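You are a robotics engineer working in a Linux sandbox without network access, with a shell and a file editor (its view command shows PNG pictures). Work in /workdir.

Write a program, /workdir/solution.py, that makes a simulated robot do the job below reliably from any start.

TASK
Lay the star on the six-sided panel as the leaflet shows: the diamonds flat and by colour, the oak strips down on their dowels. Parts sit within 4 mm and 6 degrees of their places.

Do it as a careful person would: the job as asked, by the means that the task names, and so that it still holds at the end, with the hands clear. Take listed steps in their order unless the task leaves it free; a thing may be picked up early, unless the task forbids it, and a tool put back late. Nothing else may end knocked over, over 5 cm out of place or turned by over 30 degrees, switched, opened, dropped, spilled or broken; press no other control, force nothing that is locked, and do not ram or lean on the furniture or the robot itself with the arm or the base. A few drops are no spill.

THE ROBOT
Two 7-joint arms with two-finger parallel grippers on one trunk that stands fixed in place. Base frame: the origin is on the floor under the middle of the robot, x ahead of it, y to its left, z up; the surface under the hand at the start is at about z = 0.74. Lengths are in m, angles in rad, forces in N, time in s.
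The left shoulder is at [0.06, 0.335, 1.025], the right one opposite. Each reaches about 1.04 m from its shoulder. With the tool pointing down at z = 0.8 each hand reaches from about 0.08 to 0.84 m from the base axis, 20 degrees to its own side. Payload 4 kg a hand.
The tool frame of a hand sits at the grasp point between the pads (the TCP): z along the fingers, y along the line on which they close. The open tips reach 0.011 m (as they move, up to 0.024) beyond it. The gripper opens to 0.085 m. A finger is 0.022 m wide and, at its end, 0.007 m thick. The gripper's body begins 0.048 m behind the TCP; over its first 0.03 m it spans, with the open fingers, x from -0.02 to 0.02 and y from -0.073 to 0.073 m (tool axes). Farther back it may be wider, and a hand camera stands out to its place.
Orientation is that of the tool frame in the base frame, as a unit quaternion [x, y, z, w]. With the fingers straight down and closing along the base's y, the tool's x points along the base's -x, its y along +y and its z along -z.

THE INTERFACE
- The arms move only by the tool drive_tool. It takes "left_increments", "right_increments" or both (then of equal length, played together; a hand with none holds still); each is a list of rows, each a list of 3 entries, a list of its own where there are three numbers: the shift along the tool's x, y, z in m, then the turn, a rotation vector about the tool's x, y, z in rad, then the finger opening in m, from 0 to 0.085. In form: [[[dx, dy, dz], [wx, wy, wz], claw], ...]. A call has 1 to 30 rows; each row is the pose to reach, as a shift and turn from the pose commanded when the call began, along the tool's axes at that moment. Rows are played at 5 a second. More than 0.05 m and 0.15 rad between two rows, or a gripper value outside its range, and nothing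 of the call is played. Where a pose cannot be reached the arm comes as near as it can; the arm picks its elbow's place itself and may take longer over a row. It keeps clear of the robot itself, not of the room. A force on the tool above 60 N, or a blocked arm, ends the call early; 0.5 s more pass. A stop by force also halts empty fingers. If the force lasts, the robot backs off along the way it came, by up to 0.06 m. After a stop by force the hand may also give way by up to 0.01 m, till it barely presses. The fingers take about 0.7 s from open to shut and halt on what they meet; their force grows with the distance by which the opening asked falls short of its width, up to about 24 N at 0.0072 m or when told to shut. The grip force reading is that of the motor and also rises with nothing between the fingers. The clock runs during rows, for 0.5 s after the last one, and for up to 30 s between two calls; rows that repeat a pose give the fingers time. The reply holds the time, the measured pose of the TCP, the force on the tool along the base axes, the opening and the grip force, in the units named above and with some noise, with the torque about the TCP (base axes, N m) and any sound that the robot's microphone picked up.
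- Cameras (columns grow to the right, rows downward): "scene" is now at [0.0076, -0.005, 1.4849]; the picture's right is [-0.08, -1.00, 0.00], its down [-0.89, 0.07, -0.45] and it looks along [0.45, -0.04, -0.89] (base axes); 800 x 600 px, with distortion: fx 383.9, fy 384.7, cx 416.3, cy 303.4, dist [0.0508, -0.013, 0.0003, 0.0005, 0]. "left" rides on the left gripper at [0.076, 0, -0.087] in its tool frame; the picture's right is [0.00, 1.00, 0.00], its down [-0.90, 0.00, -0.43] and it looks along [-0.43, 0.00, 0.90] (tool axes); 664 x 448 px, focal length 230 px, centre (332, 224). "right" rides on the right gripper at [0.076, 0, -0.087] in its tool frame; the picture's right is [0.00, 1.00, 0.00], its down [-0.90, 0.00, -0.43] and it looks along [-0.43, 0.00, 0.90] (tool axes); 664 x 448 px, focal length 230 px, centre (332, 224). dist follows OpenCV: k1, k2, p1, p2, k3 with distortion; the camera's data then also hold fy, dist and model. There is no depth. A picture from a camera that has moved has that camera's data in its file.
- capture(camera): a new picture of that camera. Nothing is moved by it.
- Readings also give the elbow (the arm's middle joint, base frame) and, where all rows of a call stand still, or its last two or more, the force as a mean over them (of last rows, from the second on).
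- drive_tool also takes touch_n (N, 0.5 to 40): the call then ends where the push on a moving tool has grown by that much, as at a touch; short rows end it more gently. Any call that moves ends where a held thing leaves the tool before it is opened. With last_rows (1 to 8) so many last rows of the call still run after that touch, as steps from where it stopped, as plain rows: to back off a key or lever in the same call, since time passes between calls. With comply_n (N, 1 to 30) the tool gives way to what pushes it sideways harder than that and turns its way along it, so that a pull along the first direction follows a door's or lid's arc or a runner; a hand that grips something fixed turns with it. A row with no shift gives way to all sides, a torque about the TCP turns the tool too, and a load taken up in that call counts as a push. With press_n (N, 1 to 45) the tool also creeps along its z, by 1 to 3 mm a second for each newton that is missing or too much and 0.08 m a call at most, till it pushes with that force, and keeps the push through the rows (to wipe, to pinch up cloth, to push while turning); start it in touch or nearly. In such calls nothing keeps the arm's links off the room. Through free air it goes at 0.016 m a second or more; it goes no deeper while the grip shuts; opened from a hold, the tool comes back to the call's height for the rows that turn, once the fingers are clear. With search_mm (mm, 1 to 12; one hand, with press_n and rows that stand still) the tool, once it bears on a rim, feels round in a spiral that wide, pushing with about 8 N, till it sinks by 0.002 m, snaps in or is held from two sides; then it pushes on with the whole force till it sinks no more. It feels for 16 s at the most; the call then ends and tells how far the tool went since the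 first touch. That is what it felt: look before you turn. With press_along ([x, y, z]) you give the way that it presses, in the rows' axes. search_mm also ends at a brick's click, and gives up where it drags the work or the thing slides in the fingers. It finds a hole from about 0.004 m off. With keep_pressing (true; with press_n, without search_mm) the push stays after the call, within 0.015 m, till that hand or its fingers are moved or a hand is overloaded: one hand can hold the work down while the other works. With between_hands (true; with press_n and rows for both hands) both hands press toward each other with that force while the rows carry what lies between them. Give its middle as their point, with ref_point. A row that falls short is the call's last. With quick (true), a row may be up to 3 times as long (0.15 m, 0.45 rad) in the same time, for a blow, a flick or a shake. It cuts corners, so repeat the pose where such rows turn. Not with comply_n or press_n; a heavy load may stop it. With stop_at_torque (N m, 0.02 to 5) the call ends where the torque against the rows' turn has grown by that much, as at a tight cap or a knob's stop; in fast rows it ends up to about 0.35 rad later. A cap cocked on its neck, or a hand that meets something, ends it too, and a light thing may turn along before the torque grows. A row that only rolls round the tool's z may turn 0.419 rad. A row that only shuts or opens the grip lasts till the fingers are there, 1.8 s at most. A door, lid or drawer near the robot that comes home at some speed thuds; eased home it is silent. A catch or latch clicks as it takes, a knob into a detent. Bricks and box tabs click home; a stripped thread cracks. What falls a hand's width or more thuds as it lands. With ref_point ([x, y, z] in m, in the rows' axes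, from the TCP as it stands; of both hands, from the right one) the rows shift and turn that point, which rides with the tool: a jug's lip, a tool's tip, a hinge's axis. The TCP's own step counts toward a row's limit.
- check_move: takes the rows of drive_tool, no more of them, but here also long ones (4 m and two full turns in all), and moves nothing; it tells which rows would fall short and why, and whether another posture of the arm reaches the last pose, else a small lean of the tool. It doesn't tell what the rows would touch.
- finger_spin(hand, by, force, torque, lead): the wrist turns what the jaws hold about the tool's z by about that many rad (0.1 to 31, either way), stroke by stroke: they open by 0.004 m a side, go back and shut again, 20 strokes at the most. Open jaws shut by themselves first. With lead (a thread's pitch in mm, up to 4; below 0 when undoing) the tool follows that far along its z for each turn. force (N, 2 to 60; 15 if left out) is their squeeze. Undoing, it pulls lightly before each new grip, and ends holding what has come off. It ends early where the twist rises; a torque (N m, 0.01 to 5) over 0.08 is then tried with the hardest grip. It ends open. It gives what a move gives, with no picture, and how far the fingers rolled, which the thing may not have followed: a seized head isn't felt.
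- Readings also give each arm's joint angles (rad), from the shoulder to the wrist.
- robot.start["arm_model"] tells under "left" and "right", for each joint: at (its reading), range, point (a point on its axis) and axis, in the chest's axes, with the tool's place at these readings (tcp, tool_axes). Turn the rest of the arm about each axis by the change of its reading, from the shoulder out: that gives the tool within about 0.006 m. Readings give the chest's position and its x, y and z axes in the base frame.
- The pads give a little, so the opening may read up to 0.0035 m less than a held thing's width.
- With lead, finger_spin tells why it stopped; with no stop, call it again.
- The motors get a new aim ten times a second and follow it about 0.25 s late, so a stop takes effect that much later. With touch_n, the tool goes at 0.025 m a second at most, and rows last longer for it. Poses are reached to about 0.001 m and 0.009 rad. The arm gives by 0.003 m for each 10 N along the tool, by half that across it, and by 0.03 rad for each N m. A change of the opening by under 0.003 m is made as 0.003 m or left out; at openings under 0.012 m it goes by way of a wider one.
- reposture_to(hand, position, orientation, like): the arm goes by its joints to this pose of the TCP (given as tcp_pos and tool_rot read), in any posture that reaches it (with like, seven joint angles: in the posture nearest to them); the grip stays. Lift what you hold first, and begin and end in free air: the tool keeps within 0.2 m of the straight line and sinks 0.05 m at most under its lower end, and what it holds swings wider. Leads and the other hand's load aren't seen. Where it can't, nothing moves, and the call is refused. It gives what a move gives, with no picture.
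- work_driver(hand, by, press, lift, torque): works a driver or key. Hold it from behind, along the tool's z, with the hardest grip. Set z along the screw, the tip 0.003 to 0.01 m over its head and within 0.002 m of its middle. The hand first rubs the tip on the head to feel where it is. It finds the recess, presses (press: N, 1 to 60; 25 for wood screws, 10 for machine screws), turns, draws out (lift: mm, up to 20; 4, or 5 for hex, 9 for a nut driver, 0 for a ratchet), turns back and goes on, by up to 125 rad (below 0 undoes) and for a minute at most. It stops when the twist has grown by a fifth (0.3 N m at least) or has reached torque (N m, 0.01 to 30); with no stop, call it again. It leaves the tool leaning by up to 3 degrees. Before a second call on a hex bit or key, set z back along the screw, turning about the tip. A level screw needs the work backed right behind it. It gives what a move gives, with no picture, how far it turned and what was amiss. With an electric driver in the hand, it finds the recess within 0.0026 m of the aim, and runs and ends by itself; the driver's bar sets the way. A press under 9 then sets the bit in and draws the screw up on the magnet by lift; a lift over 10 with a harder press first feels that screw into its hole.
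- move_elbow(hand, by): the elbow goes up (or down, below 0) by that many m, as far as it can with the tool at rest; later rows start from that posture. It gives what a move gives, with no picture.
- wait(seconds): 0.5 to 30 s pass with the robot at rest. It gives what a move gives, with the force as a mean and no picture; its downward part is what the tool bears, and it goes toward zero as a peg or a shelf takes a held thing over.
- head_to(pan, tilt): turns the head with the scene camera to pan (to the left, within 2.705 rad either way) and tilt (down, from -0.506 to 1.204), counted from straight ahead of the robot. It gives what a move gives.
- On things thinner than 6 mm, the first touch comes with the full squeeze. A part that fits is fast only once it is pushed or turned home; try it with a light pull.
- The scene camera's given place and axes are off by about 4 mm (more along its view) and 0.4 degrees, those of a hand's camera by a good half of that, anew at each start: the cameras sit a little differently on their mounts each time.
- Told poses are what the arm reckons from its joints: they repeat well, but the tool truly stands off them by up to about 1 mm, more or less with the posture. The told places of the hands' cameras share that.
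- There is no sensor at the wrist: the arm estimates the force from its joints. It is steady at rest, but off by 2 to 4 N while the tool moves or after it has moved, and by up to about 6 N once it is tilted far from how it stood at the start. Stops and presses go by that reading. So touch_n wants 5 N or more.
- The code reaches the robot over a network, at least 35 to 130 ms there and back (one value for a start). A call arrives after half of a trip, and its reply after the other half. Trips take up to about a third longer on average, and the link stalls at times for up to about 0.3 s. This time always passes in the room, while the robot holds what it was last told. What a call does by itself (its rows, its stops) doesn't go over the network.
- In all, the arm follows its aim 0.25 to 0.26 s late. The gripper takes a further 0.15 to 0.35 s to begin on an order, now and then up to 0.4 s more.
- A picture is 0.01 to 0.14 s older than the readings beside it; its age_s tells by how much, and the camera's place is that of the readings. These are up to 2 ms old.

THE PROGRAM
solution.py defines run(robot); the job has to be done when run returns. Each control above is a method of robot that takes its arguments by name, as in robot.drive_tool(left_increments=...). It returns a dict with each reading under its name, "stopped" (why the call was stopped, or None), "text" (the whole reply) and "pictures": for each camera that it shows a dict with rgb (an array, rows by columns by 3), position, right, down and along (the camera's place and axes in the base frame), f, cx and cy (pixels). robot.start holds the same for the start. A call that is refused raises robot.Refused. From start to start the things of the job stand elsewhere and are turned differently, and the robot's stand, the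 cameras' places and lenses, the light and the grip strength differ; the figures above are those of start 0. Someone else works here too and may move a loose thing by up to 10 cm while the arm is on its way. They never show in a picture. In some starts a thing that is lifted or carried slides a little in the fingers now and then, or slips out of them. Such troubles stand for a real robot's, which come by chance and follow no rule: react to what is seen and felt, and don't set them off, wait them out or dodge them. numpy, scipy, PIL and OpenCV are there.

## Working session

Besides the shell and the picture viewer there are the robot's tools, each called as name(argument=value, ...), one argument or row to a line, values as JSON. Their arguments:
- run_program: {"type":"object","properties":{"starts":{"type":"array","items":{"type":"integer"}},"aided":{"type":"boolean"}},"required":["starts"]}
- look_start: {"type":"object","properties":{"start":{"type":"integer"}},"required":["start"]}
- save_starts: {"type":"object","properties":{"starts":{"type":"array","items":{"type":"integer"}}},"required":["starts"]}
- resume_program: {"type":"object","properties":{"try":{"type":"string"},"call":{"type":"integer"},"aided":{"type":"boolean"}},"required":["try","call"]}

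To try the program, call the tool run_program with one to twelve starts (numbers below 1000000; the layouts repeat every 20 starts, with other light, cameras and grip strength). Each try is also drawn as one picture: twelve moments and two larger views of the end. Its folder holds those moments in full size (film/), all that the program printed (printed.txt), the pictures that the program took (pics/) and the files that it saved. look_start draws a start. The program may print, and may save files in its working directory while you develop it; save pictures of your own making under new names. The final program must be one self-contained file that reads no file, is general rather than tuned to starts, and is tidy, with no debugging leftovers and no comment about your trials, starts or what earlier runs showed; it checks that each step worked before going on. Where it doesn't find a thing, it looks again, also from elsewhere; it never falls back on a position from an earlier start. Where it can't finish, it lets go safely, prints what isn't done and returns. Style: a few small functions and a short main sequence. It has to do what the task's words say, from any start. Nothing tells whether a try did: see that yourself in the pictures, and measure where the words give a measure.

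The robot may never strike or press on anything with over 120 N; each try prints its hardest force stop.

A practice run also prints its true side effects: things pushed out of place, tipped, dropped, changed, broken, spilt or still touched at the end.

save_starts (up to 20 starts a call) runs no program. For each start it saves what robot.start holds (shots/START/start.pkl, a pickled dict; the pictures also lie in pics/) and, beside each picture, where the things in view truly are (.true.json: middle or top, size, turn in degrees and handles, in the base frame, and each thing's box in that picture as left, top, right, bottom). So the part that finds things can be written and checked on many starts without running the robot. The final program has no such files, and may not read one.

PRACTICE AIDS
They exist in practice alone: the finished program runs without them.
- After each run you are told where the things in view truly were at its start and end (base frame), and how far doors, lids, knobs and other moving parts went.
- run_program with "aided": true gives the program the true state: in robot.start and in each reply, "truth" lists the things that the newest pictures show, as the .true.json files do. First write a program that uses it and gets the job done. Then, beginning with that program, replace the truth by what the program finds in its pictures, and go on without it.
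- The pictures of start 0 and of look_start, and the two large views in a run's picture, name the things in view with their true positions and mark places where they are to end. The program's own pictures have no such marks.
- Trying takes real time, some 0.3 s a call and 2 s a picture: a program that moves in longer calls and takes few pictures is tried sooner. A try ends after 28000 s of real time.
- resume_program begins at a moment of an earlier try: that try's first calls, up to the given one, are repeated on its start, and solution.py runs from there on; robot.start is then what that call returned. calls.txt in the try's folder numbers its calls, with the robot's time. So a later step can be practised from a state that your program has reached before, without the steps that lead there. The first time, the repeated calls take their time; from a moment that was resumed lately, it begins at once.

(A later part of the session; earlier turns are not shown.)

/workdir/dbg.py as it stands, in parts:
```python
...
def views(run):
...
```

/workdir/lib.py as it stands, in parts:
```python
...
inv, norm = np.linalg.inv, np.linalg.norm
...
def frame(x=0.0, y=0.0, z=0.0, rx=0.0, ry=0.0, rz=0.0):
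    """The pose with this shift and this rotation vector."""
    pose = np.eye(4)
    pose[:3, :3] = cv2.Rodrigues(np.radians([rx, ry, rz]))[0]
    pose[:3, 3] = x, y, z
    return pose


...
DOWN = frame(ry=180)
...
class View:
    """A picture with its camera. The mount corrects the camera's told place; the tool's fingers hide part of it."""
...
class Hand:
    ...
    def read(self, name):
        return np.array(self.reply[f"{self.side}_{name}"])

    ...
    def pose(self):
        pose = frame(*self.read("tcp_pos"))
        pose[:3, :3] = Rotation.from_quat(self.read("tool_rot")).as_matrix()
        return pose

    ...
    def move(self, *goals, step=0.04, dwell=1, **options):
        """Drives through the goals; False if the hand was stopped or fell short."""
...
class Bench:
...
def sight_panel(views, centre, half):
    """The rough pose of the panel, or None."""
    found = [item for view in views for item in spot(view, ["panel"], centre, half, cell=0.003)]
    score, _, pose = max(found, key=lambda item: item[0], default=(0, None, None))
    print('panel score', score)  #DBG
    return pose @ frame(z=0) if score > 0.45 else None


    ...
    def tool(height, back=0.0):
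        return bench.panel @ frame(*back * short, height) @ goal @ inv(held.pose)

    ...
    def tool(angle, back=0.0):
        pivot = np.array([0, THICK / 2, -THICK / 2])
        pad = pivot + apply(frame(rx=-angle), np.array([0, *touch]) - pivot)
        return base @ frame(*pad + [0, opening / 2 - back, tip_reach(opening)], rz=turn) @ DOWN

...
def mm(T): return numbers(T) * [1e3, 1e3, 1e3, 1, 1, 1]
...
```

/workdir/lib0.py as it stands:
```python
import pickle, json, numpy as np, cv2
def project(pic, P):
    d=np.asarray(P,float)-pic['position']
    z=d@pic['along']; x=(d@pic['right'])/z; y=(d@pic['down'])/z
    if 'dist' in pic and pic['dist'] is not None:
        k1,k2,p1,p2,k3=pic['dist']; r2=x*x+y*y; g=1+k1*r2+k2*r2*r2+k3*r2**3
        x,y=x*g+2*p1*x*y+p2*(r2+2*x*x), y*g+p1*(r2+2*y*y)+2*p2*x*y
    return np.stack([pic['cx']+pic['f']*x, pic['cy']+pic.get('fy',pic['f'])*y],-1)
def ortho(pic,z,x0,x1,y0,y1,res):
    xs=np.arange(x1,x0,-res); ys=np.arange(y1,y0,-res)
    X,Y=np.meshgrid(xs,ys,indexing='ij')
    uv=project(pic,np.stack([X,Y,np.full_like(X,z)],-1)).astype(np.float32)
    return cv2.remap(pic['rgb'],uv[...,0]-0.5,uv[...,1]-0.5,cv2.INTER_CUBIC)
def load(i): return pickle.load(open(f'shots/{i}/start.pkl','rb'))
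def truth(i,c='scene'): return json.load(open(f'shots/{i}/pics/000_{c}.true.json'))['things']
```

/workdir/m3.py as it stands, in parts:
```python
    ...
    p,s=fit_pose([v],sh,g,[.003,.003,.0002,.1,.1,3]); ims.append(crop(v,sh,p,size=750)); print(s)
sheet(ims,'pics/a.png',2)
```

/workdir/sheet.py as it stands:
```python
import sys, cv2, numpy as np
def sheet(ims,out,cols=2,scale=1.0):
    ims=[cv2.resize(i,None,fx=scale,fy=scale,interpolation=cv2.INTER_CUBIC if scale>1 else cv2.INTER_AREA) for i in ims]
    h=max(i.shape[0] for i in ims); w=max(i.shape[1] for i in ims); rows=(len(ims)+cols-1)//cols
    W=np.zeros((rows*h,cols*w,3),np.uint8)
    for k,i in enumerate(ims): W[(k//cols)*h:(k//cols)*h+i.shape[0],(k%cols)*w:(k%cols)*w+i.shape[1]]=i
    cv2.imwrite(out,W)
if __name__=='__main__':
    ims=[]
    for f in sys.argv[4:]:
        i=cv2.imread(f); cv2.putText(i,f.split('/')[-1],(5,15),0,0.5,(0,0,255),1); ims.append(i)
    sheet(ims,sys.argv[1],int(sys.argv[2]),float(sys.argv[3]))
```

```bash
cd /workdir; cat lib.py > solution.py; cat >> solution.py <<'E'

def run(robot):
    h = Hand(robot, 'left')
    def show(tag, ref):
        r = h.reply
        print(tag, r['time_s'], mm(inv(ref) @ h.pose), h.read('width'), h.read('wrist_force'), r['stopped'] and r['stopped'][:60])
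    def where(tag):
        r = robot.capture(camera='left')
        print('  ', tag, [(t['name'][:3], t['centre'], t['yaw'], t['tilt']) for t in r['truth'] if t['centre'][2] > 0.763])
    for dwell in 1, 3:
        for g in frame(0.45, 0.1, 0.88, rz=20) @ DOWN, frame(0.55, -0.05, 0.85, rz=100) @ DOWN, frame(0.55, -0.05, 0.93, rz=100) @ DOWN:
            h.move(g, step=0.045, dwell=dwell); show('arrived', g)
            for k in range(2):
                h.reply = robot.wait(seconds=0.5); show('  wait', g)
    where('init')
    c = frame(0.4887, -0.077, 0.761) @ frame(rz=-30) @ frame(0.0719, 0, 0.016 + 0.024, rz=0)
    h.opening = 0.02
    h.move(c @ frame(z=0.04) @ DOWN); h.move(c @ frame(z=0.008) @ DOWN, step=0.01)
    h.move(c @ frame(z=-0.003) @ DOWN, step=0.0015, touch_n=6); show('touch', c @ DOWN)
    t = h.pose
    for press, g in (6, t @ frame(0.02, 0, 0)), (6, t @ frame(0.03, 0.01, 0, rz=15)), (6, t @ frame(0.01, 0, 0)), (6, t), (6, t @ frame(-0.002)):
        g = g.copy(); g[2, 3] = h.pose[2, 3]
        h.move(g, step=0.003, press_n=press); show('dragged', t); where('after')
    h.move(h.pose @ frame(z=-0.04)); where('end')
    t = h.pose @ frame(z=0.04)
    h.move(t @ frame(z=-0.005), step=0.01); h.move(t @ frame(z=0.003), step=0.0015, touch_n=6); t = h.pose; show('touch', c @ DOWN)
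    for g in t @ frame(0.02, 0, 0.001), t @ frame(0.03, 0.01, 0.001, rz=15), t @ frame(0.002, 0, 0.001):
        h.move(g, step=0.003); show('plain', t); where('after')
    h.move(h.pose @ frame(z=-0.04)); where('end')
E
```

```text
(no output)
```

resume_program(
  try="006_start6",
  call=183,
  aided=true,
)

```text
start 6: the program ran to its end; ended at 380 s after 44 calls; force stops 0; side effects: none; picture: runs/010_start6/film.png
truly, at the start (base frame, m): oak edge strip middle [0.64, -0.279, 0.757], turned -55.0 degrees; oak edge strip middle [0.638, 0.04, 0.757], turned -94.0 degrees; oak edge strip middle [0.617, -0.433, 0.757], turned -90.0 degrees; oak edge strip middle [0.645, 0.289, 0.757], turned -118.0 degrees; oak edge strip middle [0.572, -0.363, 0.757], turned -90.0 degrees; oak edge strip middle [0.619, 0.156, 0.757], turned 24.0 degrees; teal diamond middle [0.49, -0.273, 0.757], turned -6.0 degrees; orange diamond middle [0.436, 0.231, 0.757], turned 104.0 degrees; blue diamond middle [0.509, 0.34, 0.757], turned -142.0 degrees; teal diamond middle [0.353, -0.463, 0.757], turned 79.0 degrees; orange diamond middle [0.362, 0.106, 0.757], turned 21.0 degrees; blue diamond middle [0.462, -0.365, 0.757], turned 16.0 degrees; cream diamond middle [0.341, -0.163, 0.757], turned 84.0 degrees; cream diamond middle [0.342, -0.313, 0.757], turned 115.0 degrees; cream diamond middle [0.344, 0.291, 0.757], turned 5.0 degrees; cream diamond middle [0.497, 0.1, 0.757], turned 58.0 degrees
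truly, at the end (base frame, m): oak edge strip middle [0.532, 0.001, 0.769], turned -29.0 degrees; oak edge strip middle [0.579, -0.078, 0.769], turned -90.0 degrees; oak edge strip middle [0.617, -0.433, 0.757], turned -90.0 degrees; oak edge strip middle [0.645, 0.289, 0.757], turned -118.0 degrees; oak edge strip middle [0.572, -0.363, 0.757], turned -90.0 degrees; oak edge strip middle [0.534, -0.158, 0.769], turned -150.0 degrees; teal diamond middle [0.49, -0.273, 0.757], turned -6.0 degrees; orange diamond middle [0.436, 0.231, 0.757], turned 104.0 degrees; blue diamond middle [0.509, 0.34, 0.757], turned -142.0 degrees; teal diamond middle [0.353, -0.463, 0.757], turned 79.0 degrees; orange diamond middle [0.362, 0.106, 0.757], turned 21.0 degrees; blue diamond middle [0.462, -0.365, 0.757], turned 16.0 degrees; cream diamond middle [0.55, -0.041, 0.769], turned 121.0 degrees; cream diamond middle [0.342, -0.313, 0.757], turned 115.0 degrees; cream diamond middle [0.344, 0.291, 0.757], turned 5.0 degrees; cream diamond middle [0.546, -0.117, 0.769], turned 61.0 degrees
29.0, 0), ('oak', [0.579, -0.078, 0.769], -90.0, 0), ('oak', [0.533, -0.157, 0.769], -150.0, 0), ('cre', [0.549, -0.041, 0.769], 121.0, 0), ('cre', [0.54, -0.11, 0.769], 59.0, 0)]
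dragged 365.5 [ 0.63  0.09 -0.2  -0.05  0.25 -0.11] 0.0203 [-3.6  3.9  4.9] None
   after [('oak', [0.532, 0.001, 0.769], -29.0, 0), ('oak', [0.579, -0.078, 0.769], -90.0, 0), ('oak', [0.533, -0.157, 0.769], -150.0, 0), ('cre', [0.549, -0.041, 0.769], 121.0, 0), ('cre', [0.547, -0.116, 0.769], 60.0, 0)]
dragged 366.7 [-1.52 -0.62  0.    0.   -0.    0.11] 0.0203 [-4.9  4.5  7. ] None
   after [('oak', [0.532, 0.001, 0.769], -29.0, 0), ('oak', [0.579, -0.078, 0.769], -90.0, 0), ('oak', [0.533, -0.157, 0.769], -150.0, 0), ('cre', [0.549, -0.041, 0.769], 121.0, 0), ('cre', [0.548, -0.116, 0.769], 60.0, 0)]
   end [('oak', [0.532, 0.001, 0.769], -29.0, 0), ('oak', [0.579, -0.078, 0.769], -90.0, 0), ('oak', [0.533, -0.157, 0.769], -150.0, 0), ('cre', [0.549, -0.041, 0.769], 121.0, 0), ('cre', [0.548, -0.116, 0.769], 60.0, 0)]
   short left [-0.43  0.19  7.1   0.   -0.    0.  ] [-0.8 -0.2  1.2] [ 0.54  1.14 -0.57  0.85  0.55  1.26  2.68] stopped in row 5 (left hand): the force on the tool changed by as much as was asked; the commanded pose now li
touch 371.4 [-1.98 -0.76  0.4  -0.42 -0.24  0.27] 0.0203 [-0.8 -0.2  1.2] stopped in row 5 (left hand): the force on the tool changed 
plain 373.8 [19.62 -0.11  0.02  0.11 -0.03 -0.11] 0.0203 [ 2.3 -0.2  1.6] None
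   after [('oak', [0.532, 0.001, 0.769], -29.0, 0), ('oak', [0.579, -0.078, 0.769], -90.0, 0), ('oak', [0.533, -0.157, 0.769], -150.0, 0), ('cre', [0.549, -0.041, 0.769], 121.0, 0), ('cre', [0.534, -0.108, 0.769], 60.0, 0)]
plain 375.8 [29.61  9.47  0.04  0.36 -0.15 15.01] 0.0206 [ 0.7 -2.   4.2] None
   after [('oak', [0.532, 0.001, 0.769], -29.0, 0), ('oak', [0.579, -0.078, 0.769], -90.0, 0), ('oak', [0.533, -0.157, 0.769], -150.0, 0), ('cre', [0.549, -0.041, 0.769], 121.0, 0), ('cre', [0.529, -0.099, 0.769], 50.0, 0)]
plain 378.8 [ 3.61  0.44 -0.01 -0.05  0.25  0.33] 0.0206 [-3.6  3.5  7.2] None
   after [('oak', [0.532, 0.001, 0.769], -29.0, 0), ('oak', [0.579, -0.078, 0.769], -90.0, 0), ('oak', [0.534, -0.158, 0.769], -150.0, 0), ('cre', [0.55, -0.041, 0.769], 121.0, 0), ('cre', [0.546, -0.117, 0.769], 61.0, 0)]
   end [('oak', [0.532, 0.001, 0.769], -29.0, 0), ('oak', [0.579, -0.078, 0.769], -90.0, 0), ('oak', [0.534, -0.158, 0.769], -150.0, 0), ('cre', [0.55, -0.041, 0.769], 121.0, 0), ('cre', [0.546, -0.117, 0.769], 61.0, 0)]
```

```bash
cd /workdir; head -22 runs/010_start6/printed.txt | cut -c1-330
```

```text
arrived 321.1 [ 0.79 -0.14  0.6   0.09  0.13 -0.28] 0.0847 [-1.   0.8 -0.6] None
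  wait 322.3 [ 0.9  -0.42  0.8  -0.02  0.11 -0.39] 0.0847 [-0.9  0.9 -0.6] None
  wait 323.4 [ 0.9  -0.42  0.7  -0.02  0.11 -0.39] 0.0847 [-1.   0.9 -0.6] None
arrived 326.4 [ 0.72  0.53 -0.4  -0.16 -0.01  0.34] 0.0847 [-1.2  2.  -0.4] None
  wait 327.6 [ 0.72  0.53 -0.4  -0.16 -0.01 -0.14] 0.0847 [-0.4  1.4 -0.6] None
  wait 328.7 [ 0.62  0.52 -0.3  -0.16 -0.01 -0.14] 0.0847 [-0.3  1.4 -0.5] None
arrived 329.9 [-0.99  0.43 -0.9   0.29  0.35  0.34] 0.0847 [0.1 1.1 0.2] None
  wait 331.1 [-1.2   0.5   0.2   0.22  0.26  0.34] 0.0847 [0.2 1.1 0.1] None
  wait 332.2 [-1.2   0.5   0.    0.22  0.26  0.34] 0.0847 [0.1 1.  0. ] None
arrived 335.7 [-0.07 -0.98 -0.3   0.09  0.13 -0.28] 0.0847 [-0.3 -0.5 -0.6] None
  wait 336.8 [ 0.03 -0.95 -0.3   0.07  0.25 -0.39] 0.0847 [-0.3 -0.4 -0.8] None
  wait 337.9 [ 0.03 -0.95 -0.3   0.07  0.25 -0.39] 0.0847 [-0.3 -0.4 -0.7] None
arrived 341.4 [ 0.67  0.83 -0.1   0.35 -0.29  0.1 ] 0.0847 [-0.1  0.2 -0.1] None
  wait 342.6 [ 0.55  0.91 -0.2   0.35 -0.29  0.1 ] 0.0847 [-0.1  0.2 -0.2] None
  wait 343.8 [ 0.65  0.93 -0.2   0.35 -0.29  0.1 ] 0.0847 [-0.1  0.1 -0.1] None
arrived 345.4 [-0.56 -0.3  -0.2   0.    0.    0.1 ] 0.0847 [-0.4  0.1 -0.6] None
  wait 346.6 [-0.56 -0.3   0.    0.    0.    0.1 ] 0.0847 [-0.4  0.2 -0.5] None
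  wait 347.7 [-0.56 -0.3  -0.1   0.    0.    0.1 ] 0.0847 [-0.4  0.2 -0.5] None
   init [('oak', [0.532, 0.001, 0.769], -30.0, 0), ('oak', [0.578, -0.078, 0.769], -89.0, 0), ('oak', [0.533, -0.157, 0.769], -150.0, 0), ('cre', [0.549, -0.043, 0.769], 120.0, 0), ('cre', [0.55, -0.114, 0.769], 61.0, 0)]
touch 356.4 [-0.04 -0.61  0.4  -0.14 -0.08  0.27] 0.0203 [-2.1  1.5  4.8] None
dragged 358.7 [16.91  0.21 -0.02  0.1  -0.5  -0.14] 0.0203 [ 2.6 -2.2  5.8] None
   after [('oak', [0.532, 0.001, 0.769], -30.0, 0), ('oak', [0.578, -0.078, 0.769], -89.0, 0), ('oak', [0.533, -0.157, 0.769], -150.0, 0), ('cre', [0.549, -0.042, 0.769], 120.0, 0), ('cre', [0.536, -0.106, 0.769], 61.0, 0)]
```

```bash
cd /workdir; python3 - <<'E'
from dbg import *
V=views('006_start6')
for i,v in enumerate(V):
    d=L.mm(L.inv(v.tool)@v.told)
    off=v.tool[:3,:3]@(d[:3]-[76,0,-87])
    print(i,v.side,L.mm(v.tool@L.DOWN)[[0,1,2,5]],d[:3],'world',off)
E
```

```text
0 left [ 449.6  -104.7   869.8  -149.73] [ 77.42  -0.24 -86.64] world [ 1.11  0.92 -0.36]
1 left [477.   -44.2  870.8   99.98] [ 74.63  -1.77 -86.76] world [ 1.51  1.66 -0.23]
2 left [523.5 -91.1 869.7 -10.1] [ 74.13   1.4  -86.58] world [ 2.09  1.05 -0.44]
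3 left [616.9  173.3  961.     5.04] [ 74.12   0.89 -86.7 ] world [ 1.8   1.06 -0.29]
4 left [486.   174.6  960.     5.04] [ 73.77   0.57 -86.95] world [ 2.17  0.76 -0.04]
5 right [451.6  -55.4  871.1  150.09] [ 75.75   0.26 -86.41] world [-0.34 -0.1  -0.59]
6 right [ 479.6  -115.    870.4   -99.98] [ 75.23  -0.72 -86.33] world [-0.85 -0.63 -0.67]
7 right [525.7  -68.7  869.9    9.87] [ 76.09  -0.03 -86.3 ] world [-0.08 -0.04 -0.7 ]
8 right [ 614.6  -328.4   960.2    -5.04] [ 76.04   0.13 -86.76] world [-0.03  0.14 -0.24]
9 right [ 484.4  -328.6   960.7    -5.04] [ 75.92  -0.32 -86.54] world [ 0.05 -0.33 -0.46]
10 left [581.    72.4  860.9   89.84] [ 74.53  -1.58 -86.81] world [ 1.58  1.47 -0.18]
11 left [634.6   37.7  806.7   86.86] [ 74.64  -1.23 -86.29] world [ 1.37  1.33 -0.47]
12 left [578.6  -78.2  820.5   89.84] [ 74.34  -1.32 -86.4 ] world [ 1.32  1.65 -0.61]
13 left [579.6  -75.8  818.8   89.83] [ 74.3   -1.64 -86.31] world [ 1.64  1.71 -0.67]
14 left [580.7  -76.6  818.5   89.34] [ 74.59  -1.54 -86.59] world [ 1.55  1.41 -0.37]
15 left [580.6  -77.2  818.4   89.34] [ 74.58  -1.54 -86.55] world [ 1.56  1.42 -0.4 ]
16 left [580.4  -50.9  854.9   89.35] [ 74.83  -1.35 -86.9 ] world [ 1.37  1.15 -0.12]
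17 left [523.2  -46.8  872.1   89.84] [ 74.55  -1.5  -86.4 ] world [ 1.51  1.44 -0.58]
18 left [578.7  -77.2  821.2   90.16] [ 74.09  -1.9  -86.44] world [ 1.88  1.92 -0.59]
19 left [580.6  -76.2  819.2   89.84] [ 74.05  -1.61 -86.71] world [ 1.62  1.95 -0.28]
20 left [581.2  -50.4  846.8   89.92] [ 74.46  -1.54 -86.19] world [ 1.54  1.53 -0.82]
21 right [ 611.2  -335.6   861.    -55.03] [ 75.67  -0.88 -86.6 ] world [-0.54 -0.78 -0.4 ]
22 right [ 637.3  -280.1   808.    -55.43] [ 76.02  -0.54 -86.54] world [-0.44 -0.28 -0.47]
23 right [533.8    5.1  819.1  -29.66] [ 75.79  -0.3  -86.33] world [ 0.04 -0.36 -0.67]
24 right [554.1  -12.3  846.9  -30.13] [ 76.57  -0.27 -86.12] world [-0.63  0.06 -0.88]
25 left [624.4  221.   860.2   24.96] [ 73.89   0.57 -86.64] world [ 1.67  1.41 -0.35]
26 left [618.1 156.6 808.2  24.6] [ 73.56   0.37 -86.72] world [ 2.07  1.35 -0.2 ]
27 left [ 533.1  -159.4   819.4  -149.73] [ 77.51  -0.16 -86.6 ] world [ 1.23  0.9  -0.41]
28 left [ 510.9  -167.7   846.5  -150.09] [ 77.74  -0.08 -86.54] world [ 1.47  0.94 -0.46]
29 right [ 304.7  -215.2   861.5   -64.93] [ 75.64  -0.28 -86.7 ] world [-0.1  -0.44 -0.3 ]
30 right [ 341.1  -161.2   810.6   -66.84] [ 75.73  -0.75 -86.56] world [-0.59 -0.55 -0.42]
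31 right [ 301.5  -212.4   857.9   -66.74] [ 75.87  -0.44 -86.63] world [-0.35 -0.29 -0.38]
32 right [ 334.3  -162.3   809.9   -67.56] [ 75.4   -0.76 -86.82] world [-0.47 -0.85 -0.15]
33 left [443.3  129.4  861.    89.84] [ 74.54  -1.81 -86.49] world [ 1.81  1.45 -0.51]
34 left [499.2  101.4  809.1   88.86] [ 74.26  -1.67 -86.64] world [ 1.7   1.7  -0.36]
35 right [ 293.  -214.1  861.8  -66.9] [ 75.56  -0.26 -86.71] world [-0.07 -0.51 -0.28]
36 right [ 325.1  -165.    810.1   -63.85] [ 75.88  -0.39 -86.33] world [-0.31 -0.3  -0.66]
37 right [547.5  -40.   820.   -29.55] [ 75.86  -0.1  -86.63] world [ 0.07 -0.15 -0.37]
38 right [569.4  -55.   850.5  -30.27] [ 76.24  -0.25 -86.36] world [-0.32 -0.1  -0.65]
39 left [443.4  132.5  861.8   88.54] [ 74.24  -1.84 -86.31] world [ 1.88  1.72 -0.68]
40 left [514.3  138.8  860.9   85.38] [ 74.5   -1.2  -86.49] world [ 1.31  1.4  -0.51]
41 left [568.  101.7 809.5  87. ] [ 74.1   -1.49 -86.33] world [ 1.58  1.83 -0.67]
42 left [ 546.1  -114.8   818.7    89.84] [ 74.45  -1.66 -86.71] world [ 1.66  1.55 -0.28]
43 left [549.7  -85.2  849.6   90.32] [ 74.34  -1.68 -86.45] world [ 1.67  1.66 -0.59]
44 right [ 481.  -337.   860.6  -34.8] [ 75.98  -0.52 -86.85] world [-0.28 -0.44 -0.14]
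45 right [ 489.6  -273.1   809.8   -36.25] [ 75.92  -0.64 -86.81] world [-0.31 -0.56 -0.2 ]
46 right [ 523.4  -152.2   861.2   -30.02] [ 76.04  -0.51 -86.5 ] world [-0.29 -0.42 -0.5 ]
47 right [ 487.7  -208.5   861.9   -34.91] [ 76.09  -0.37 -86.34] world [-0.28 -0.25 -0.66]
48 right [ 500.6 -134.1  801.   -30.2] [ 75.7   -0.32 -86.66] world [ 0.05 -0.46 -0.3 ]
49 right [ 489.6 -203.4  855.8  -31.1] [ 75.61  -0.33 -86.29] world [ 0.16 -0.48 -0.71]
50 right [ 311.2  -507.    860.6   -70.05] [ 75.69  -0.42 -86.25] world [-0.28 -0.44 -0.75]
51 right [ 353.8  -462.1   807.9   -71.86] [ 75.72  -0.51 -86.57] world [-0.39 -0.43 -0.43]
52 right [ 380.1 -308.1  850.6  -90. ] [ 75.7   -0.06 -86.6 ] world [-0.05 -0.3  -0.4 ]
```

```bash
cd /workdir; cat t3.py | head -30; python3 - <<'E'
from lib0 import *
import lib as L
for i in range(20):
    s=load(i)
    P=L.sight_panel([L.View(p) for p in s['pictures'].values()],[0.55,0,0.76],0.45)
    T={}
    for c in 'scene','left','right':
        for t in truth(i,c): T[tuple(t['centre'])]=t
    out=[]
    for t in T.values():
        d=np.array(t['centre'])-P[:3,3]
        if t['tilt']>1 or t['centre'][2]<0.755 or (d[0]>0.15 and abs(d[1])<0.27): out.append('%s(%d,%d,z%d,y%d,t%d)'%(t['name'][:3],d[0]*1e3,d[1]*1e3,t['centre'][2]*1e3,t['yaw'],t['tilt']))
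    print(i,P[:2,3].round(3),len(T),' '.join(out))
E
```

```text
from lib import *
from lib0 import load, truth
import time, collections
np.set_printoptions(precision=2, suppress=True, linewidth=170)
K=['oak','cream','teal','blue','orange']
S=collections.defaultdict(list)
for i in range(20):
    s=load(i); T={}
    for c in ['scene','left','right']:
        for t in truth(i,c): T[tuple(t['centre'])]=t
    T=list(T.values())
    C=np.array([t['centre'] for t in T if t['yaw']==-90 and 'oak' in t['name']]); k=C[:,0].argmin(); 
    ym=np.mean([t['centre'][1] for t in T]); px=C[k,0]-0.088; py=C[k,1]+(-.285 if C[k,1]>ym else .285)
    line=f'{i}: '
    for c in ['scene','left','right']:
        tool=None
        if c!='scene':
            tool=frame(*s[c+'_tcp_pos']); tool[:3,:3]=Rotation.from_quat(s[c+'_tool_rot']).as_matrix()
        v=View(s['pictures'][c],tool=tool,width=.085)
        f=spot(v,['panel'],[.55,0,.761],.4,cell=.003)
        line+=f"{c} {f[0][0]:.2f}/{f[1][0] if len(f)>1 else 0:.2f} {(f[0][2][:2,3]-[px,py])*1e3} | " if f else 'none | '
        if c=='scene': continue
        m=np.median(v.colours(np.array([[px+a,py+b,.749] for a in(-.11,-.1,.1) for b in(-.115,.115)])),0); v.grey=m/m[1]
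        t0=time.time(); f=spot(v,K,[px,s[c+'_tcp_pos'][1],.765],.28); dt=time.time()-t0
        used=set()
        for sc,kind,p in f:
            d=[norm(p[:2,3]-t['centre'][:2]) if t['name'].startswith(kind) else 9 for t in T]; j=np.argmin(d)
            if d[j]<.02 and j not in used: used.add(j); S[kind].append(sc)
            elif d[j]>.05 and not(kind=='cream' and abs(p[0,3]-px)<.09 and abs(p[1,3]-py)>.2): S['false '+kind].append((round(float(sc),2),i,c,(p[:2,3]-[px,py]).round(2).tolist()))
        for j,t in enumerate(T):
panel score 0.74874514
0 [ 0.48 -0.08] 16 oak(154,191,z757,y-134,t0) tea(-125,-434,z756,y173,t23)
panel score 0.7631446
1 [0.59 0.07] 16 oak(171,-261,z756,y-178,t8) oak(150,227,z757,y50,t0) oak(173,379,z755,y-112,t14)
panel score 0.82360774
2 [ 0.53 -0.07] 16 oak(162,185,z757,y116,t0) oak(179,380,z755,y-119,t11) cre(-93,425,z757,y-106,t14)
panel score 0.76985264
3 [0.53 0.07] 16 oak(190,-349,z754,y41,t9) oak(189,399,z748,y100,t0) blu(26,434,z755,y20,t20) cre(-160,-162,z756,y113,t26) cre(-165,420,z754,y61,t20)
panel score 0.8130229
4 [ 0.53 -0.07] 16 oak(178,-231,z748,y-88,t0) oak(182,386,z754,y-110,t13) tea(-135,-441,z755,y-111,t12)
panel score 0.8067808
5 [0.49 0.07] 16 oak(179,-209,z748,y89,t0) oak(181,215,z748,y97,t90) oak(174,-361,z755,y-162,t8)
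panel score 0.7920546
6 [ 0.48 -0.08] 16 oak(155,-195,z757,y-55,t0) oak(153,123,z757,y-94,t0)
panel score 0.768991
7 [ 0.59 -0.08] 16 oak(156,-135,z757,y127,t0) tea(-50,-427,z756,y64,t14) ora(-174,139,z755,y-76,t19)
panel score 0.78978974
8 [0.53 0.07] 16 oak(186,-214,z748,y-91,t0) oak(166,146,z757,y-75,t0) blu(21,442,z756,y113,t12)
panel score 0.7823852
9 [0.59 0.02] 16 oak(171,163,z756,y-126,t11) oak(179,-322,z748,y-87,t0)
panel score 0.76833916
10 [ 0.49 -0.14] 16 oak(155,-142,z757,y-113,t0) oak(181,-343,z754,y35,t8) oak(172,372,z754,y106,t18)
panel score 0.7505321
11 [ 0.48 -0.12] 16 oak(182,158,z748,y88,t0) oak(178,-359,z755,y-179,t7) ora(-171,139,z755,y-92,t20)
panel score 0.7651758
12 [0.54 0.03] 16 oak(170,-172,z754,y-100,t21) blu(11,435,z755,y-131,t13) cre(-150,434,z754,y-11,t18)
panel score 0.8310363
13 [ 0.48 -0.13] 16 oak(178,435,z748,y139,t0)
panel score 0.80317503
14 [0.58 0.03] 16 oak(172,-150,z757,y132,t13) oak(184,230,z755,y-1,t7) oak(176,-363,z755,y-98,t25) tea(-104,-445,z756,y72,t12)
panel score 0.77191025
15 [0.54 0.07] 16 oak(157,-157,z757,y128,t0)
panel score 0.7833375
16 [ 0.48 -0.08] 16 oak(181,-169,z748,y90,t0) oak(177,-357,z748,y-88,t0) oak(177,362,z755,y5,t8) blu(16,438,z755,y120,t12)
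panel score 0.85150576
17 [ 0.54 -0.08] 16 oak(186,148,z748,y93,t90)
panel score 0.7973855
18 [ 0.48 -0.13] 16 oak(176,-186,z755,y126,t12)
panel score 0.79826725
19 [0.49 0.03] 16 oak(168,-147,z755,y-61,t12) oak(158,179,z757,y86,t0)
```

```bash
cd /workdir; python3 - <<'E'
from lib0 import *
import lib as L
from sheet import sheet
ims=[]
for i in [12,17,11,16,14,19,8,9,5,18,4,3]:
    s=load(i)
    P=L.sight_panel([L.View(p) for p in s['pictures'].values()],[0.55,0,0.76],0.45)
    x,y=P[:2,3]
    im=ortho(s['pictures']['scene'],0.742,x+0.08,x+0.33,y-0.33,y+0.33,0.0015)[...,::-1].copy()
    for k in range(100,330,50):
        r=int((330-k)/1.5); cv2.line(im,(0,r),(12,r),(0,0,255),1); cv2.putText(im,str(k),(14,r+4),0,0.35,(0,0,255),1)
    cv2.putText(im,str(i),(400,15),0,0.5,(255,0,0),2)
    ims.append(im)
sheet(ims,'pics/a.png',3)
E
```

```text
panel score 0.7651758
panel score 0.85150576
panel score 0.7505321
panel score 0.7833375
panel score 0.80317503
panel score 0.79826725
panel score 0.78978974
panel score 0.7823852
panel score 0.8067808
panel score 0.7973855
panel score 0.8130229
panel score 0.76985264
```

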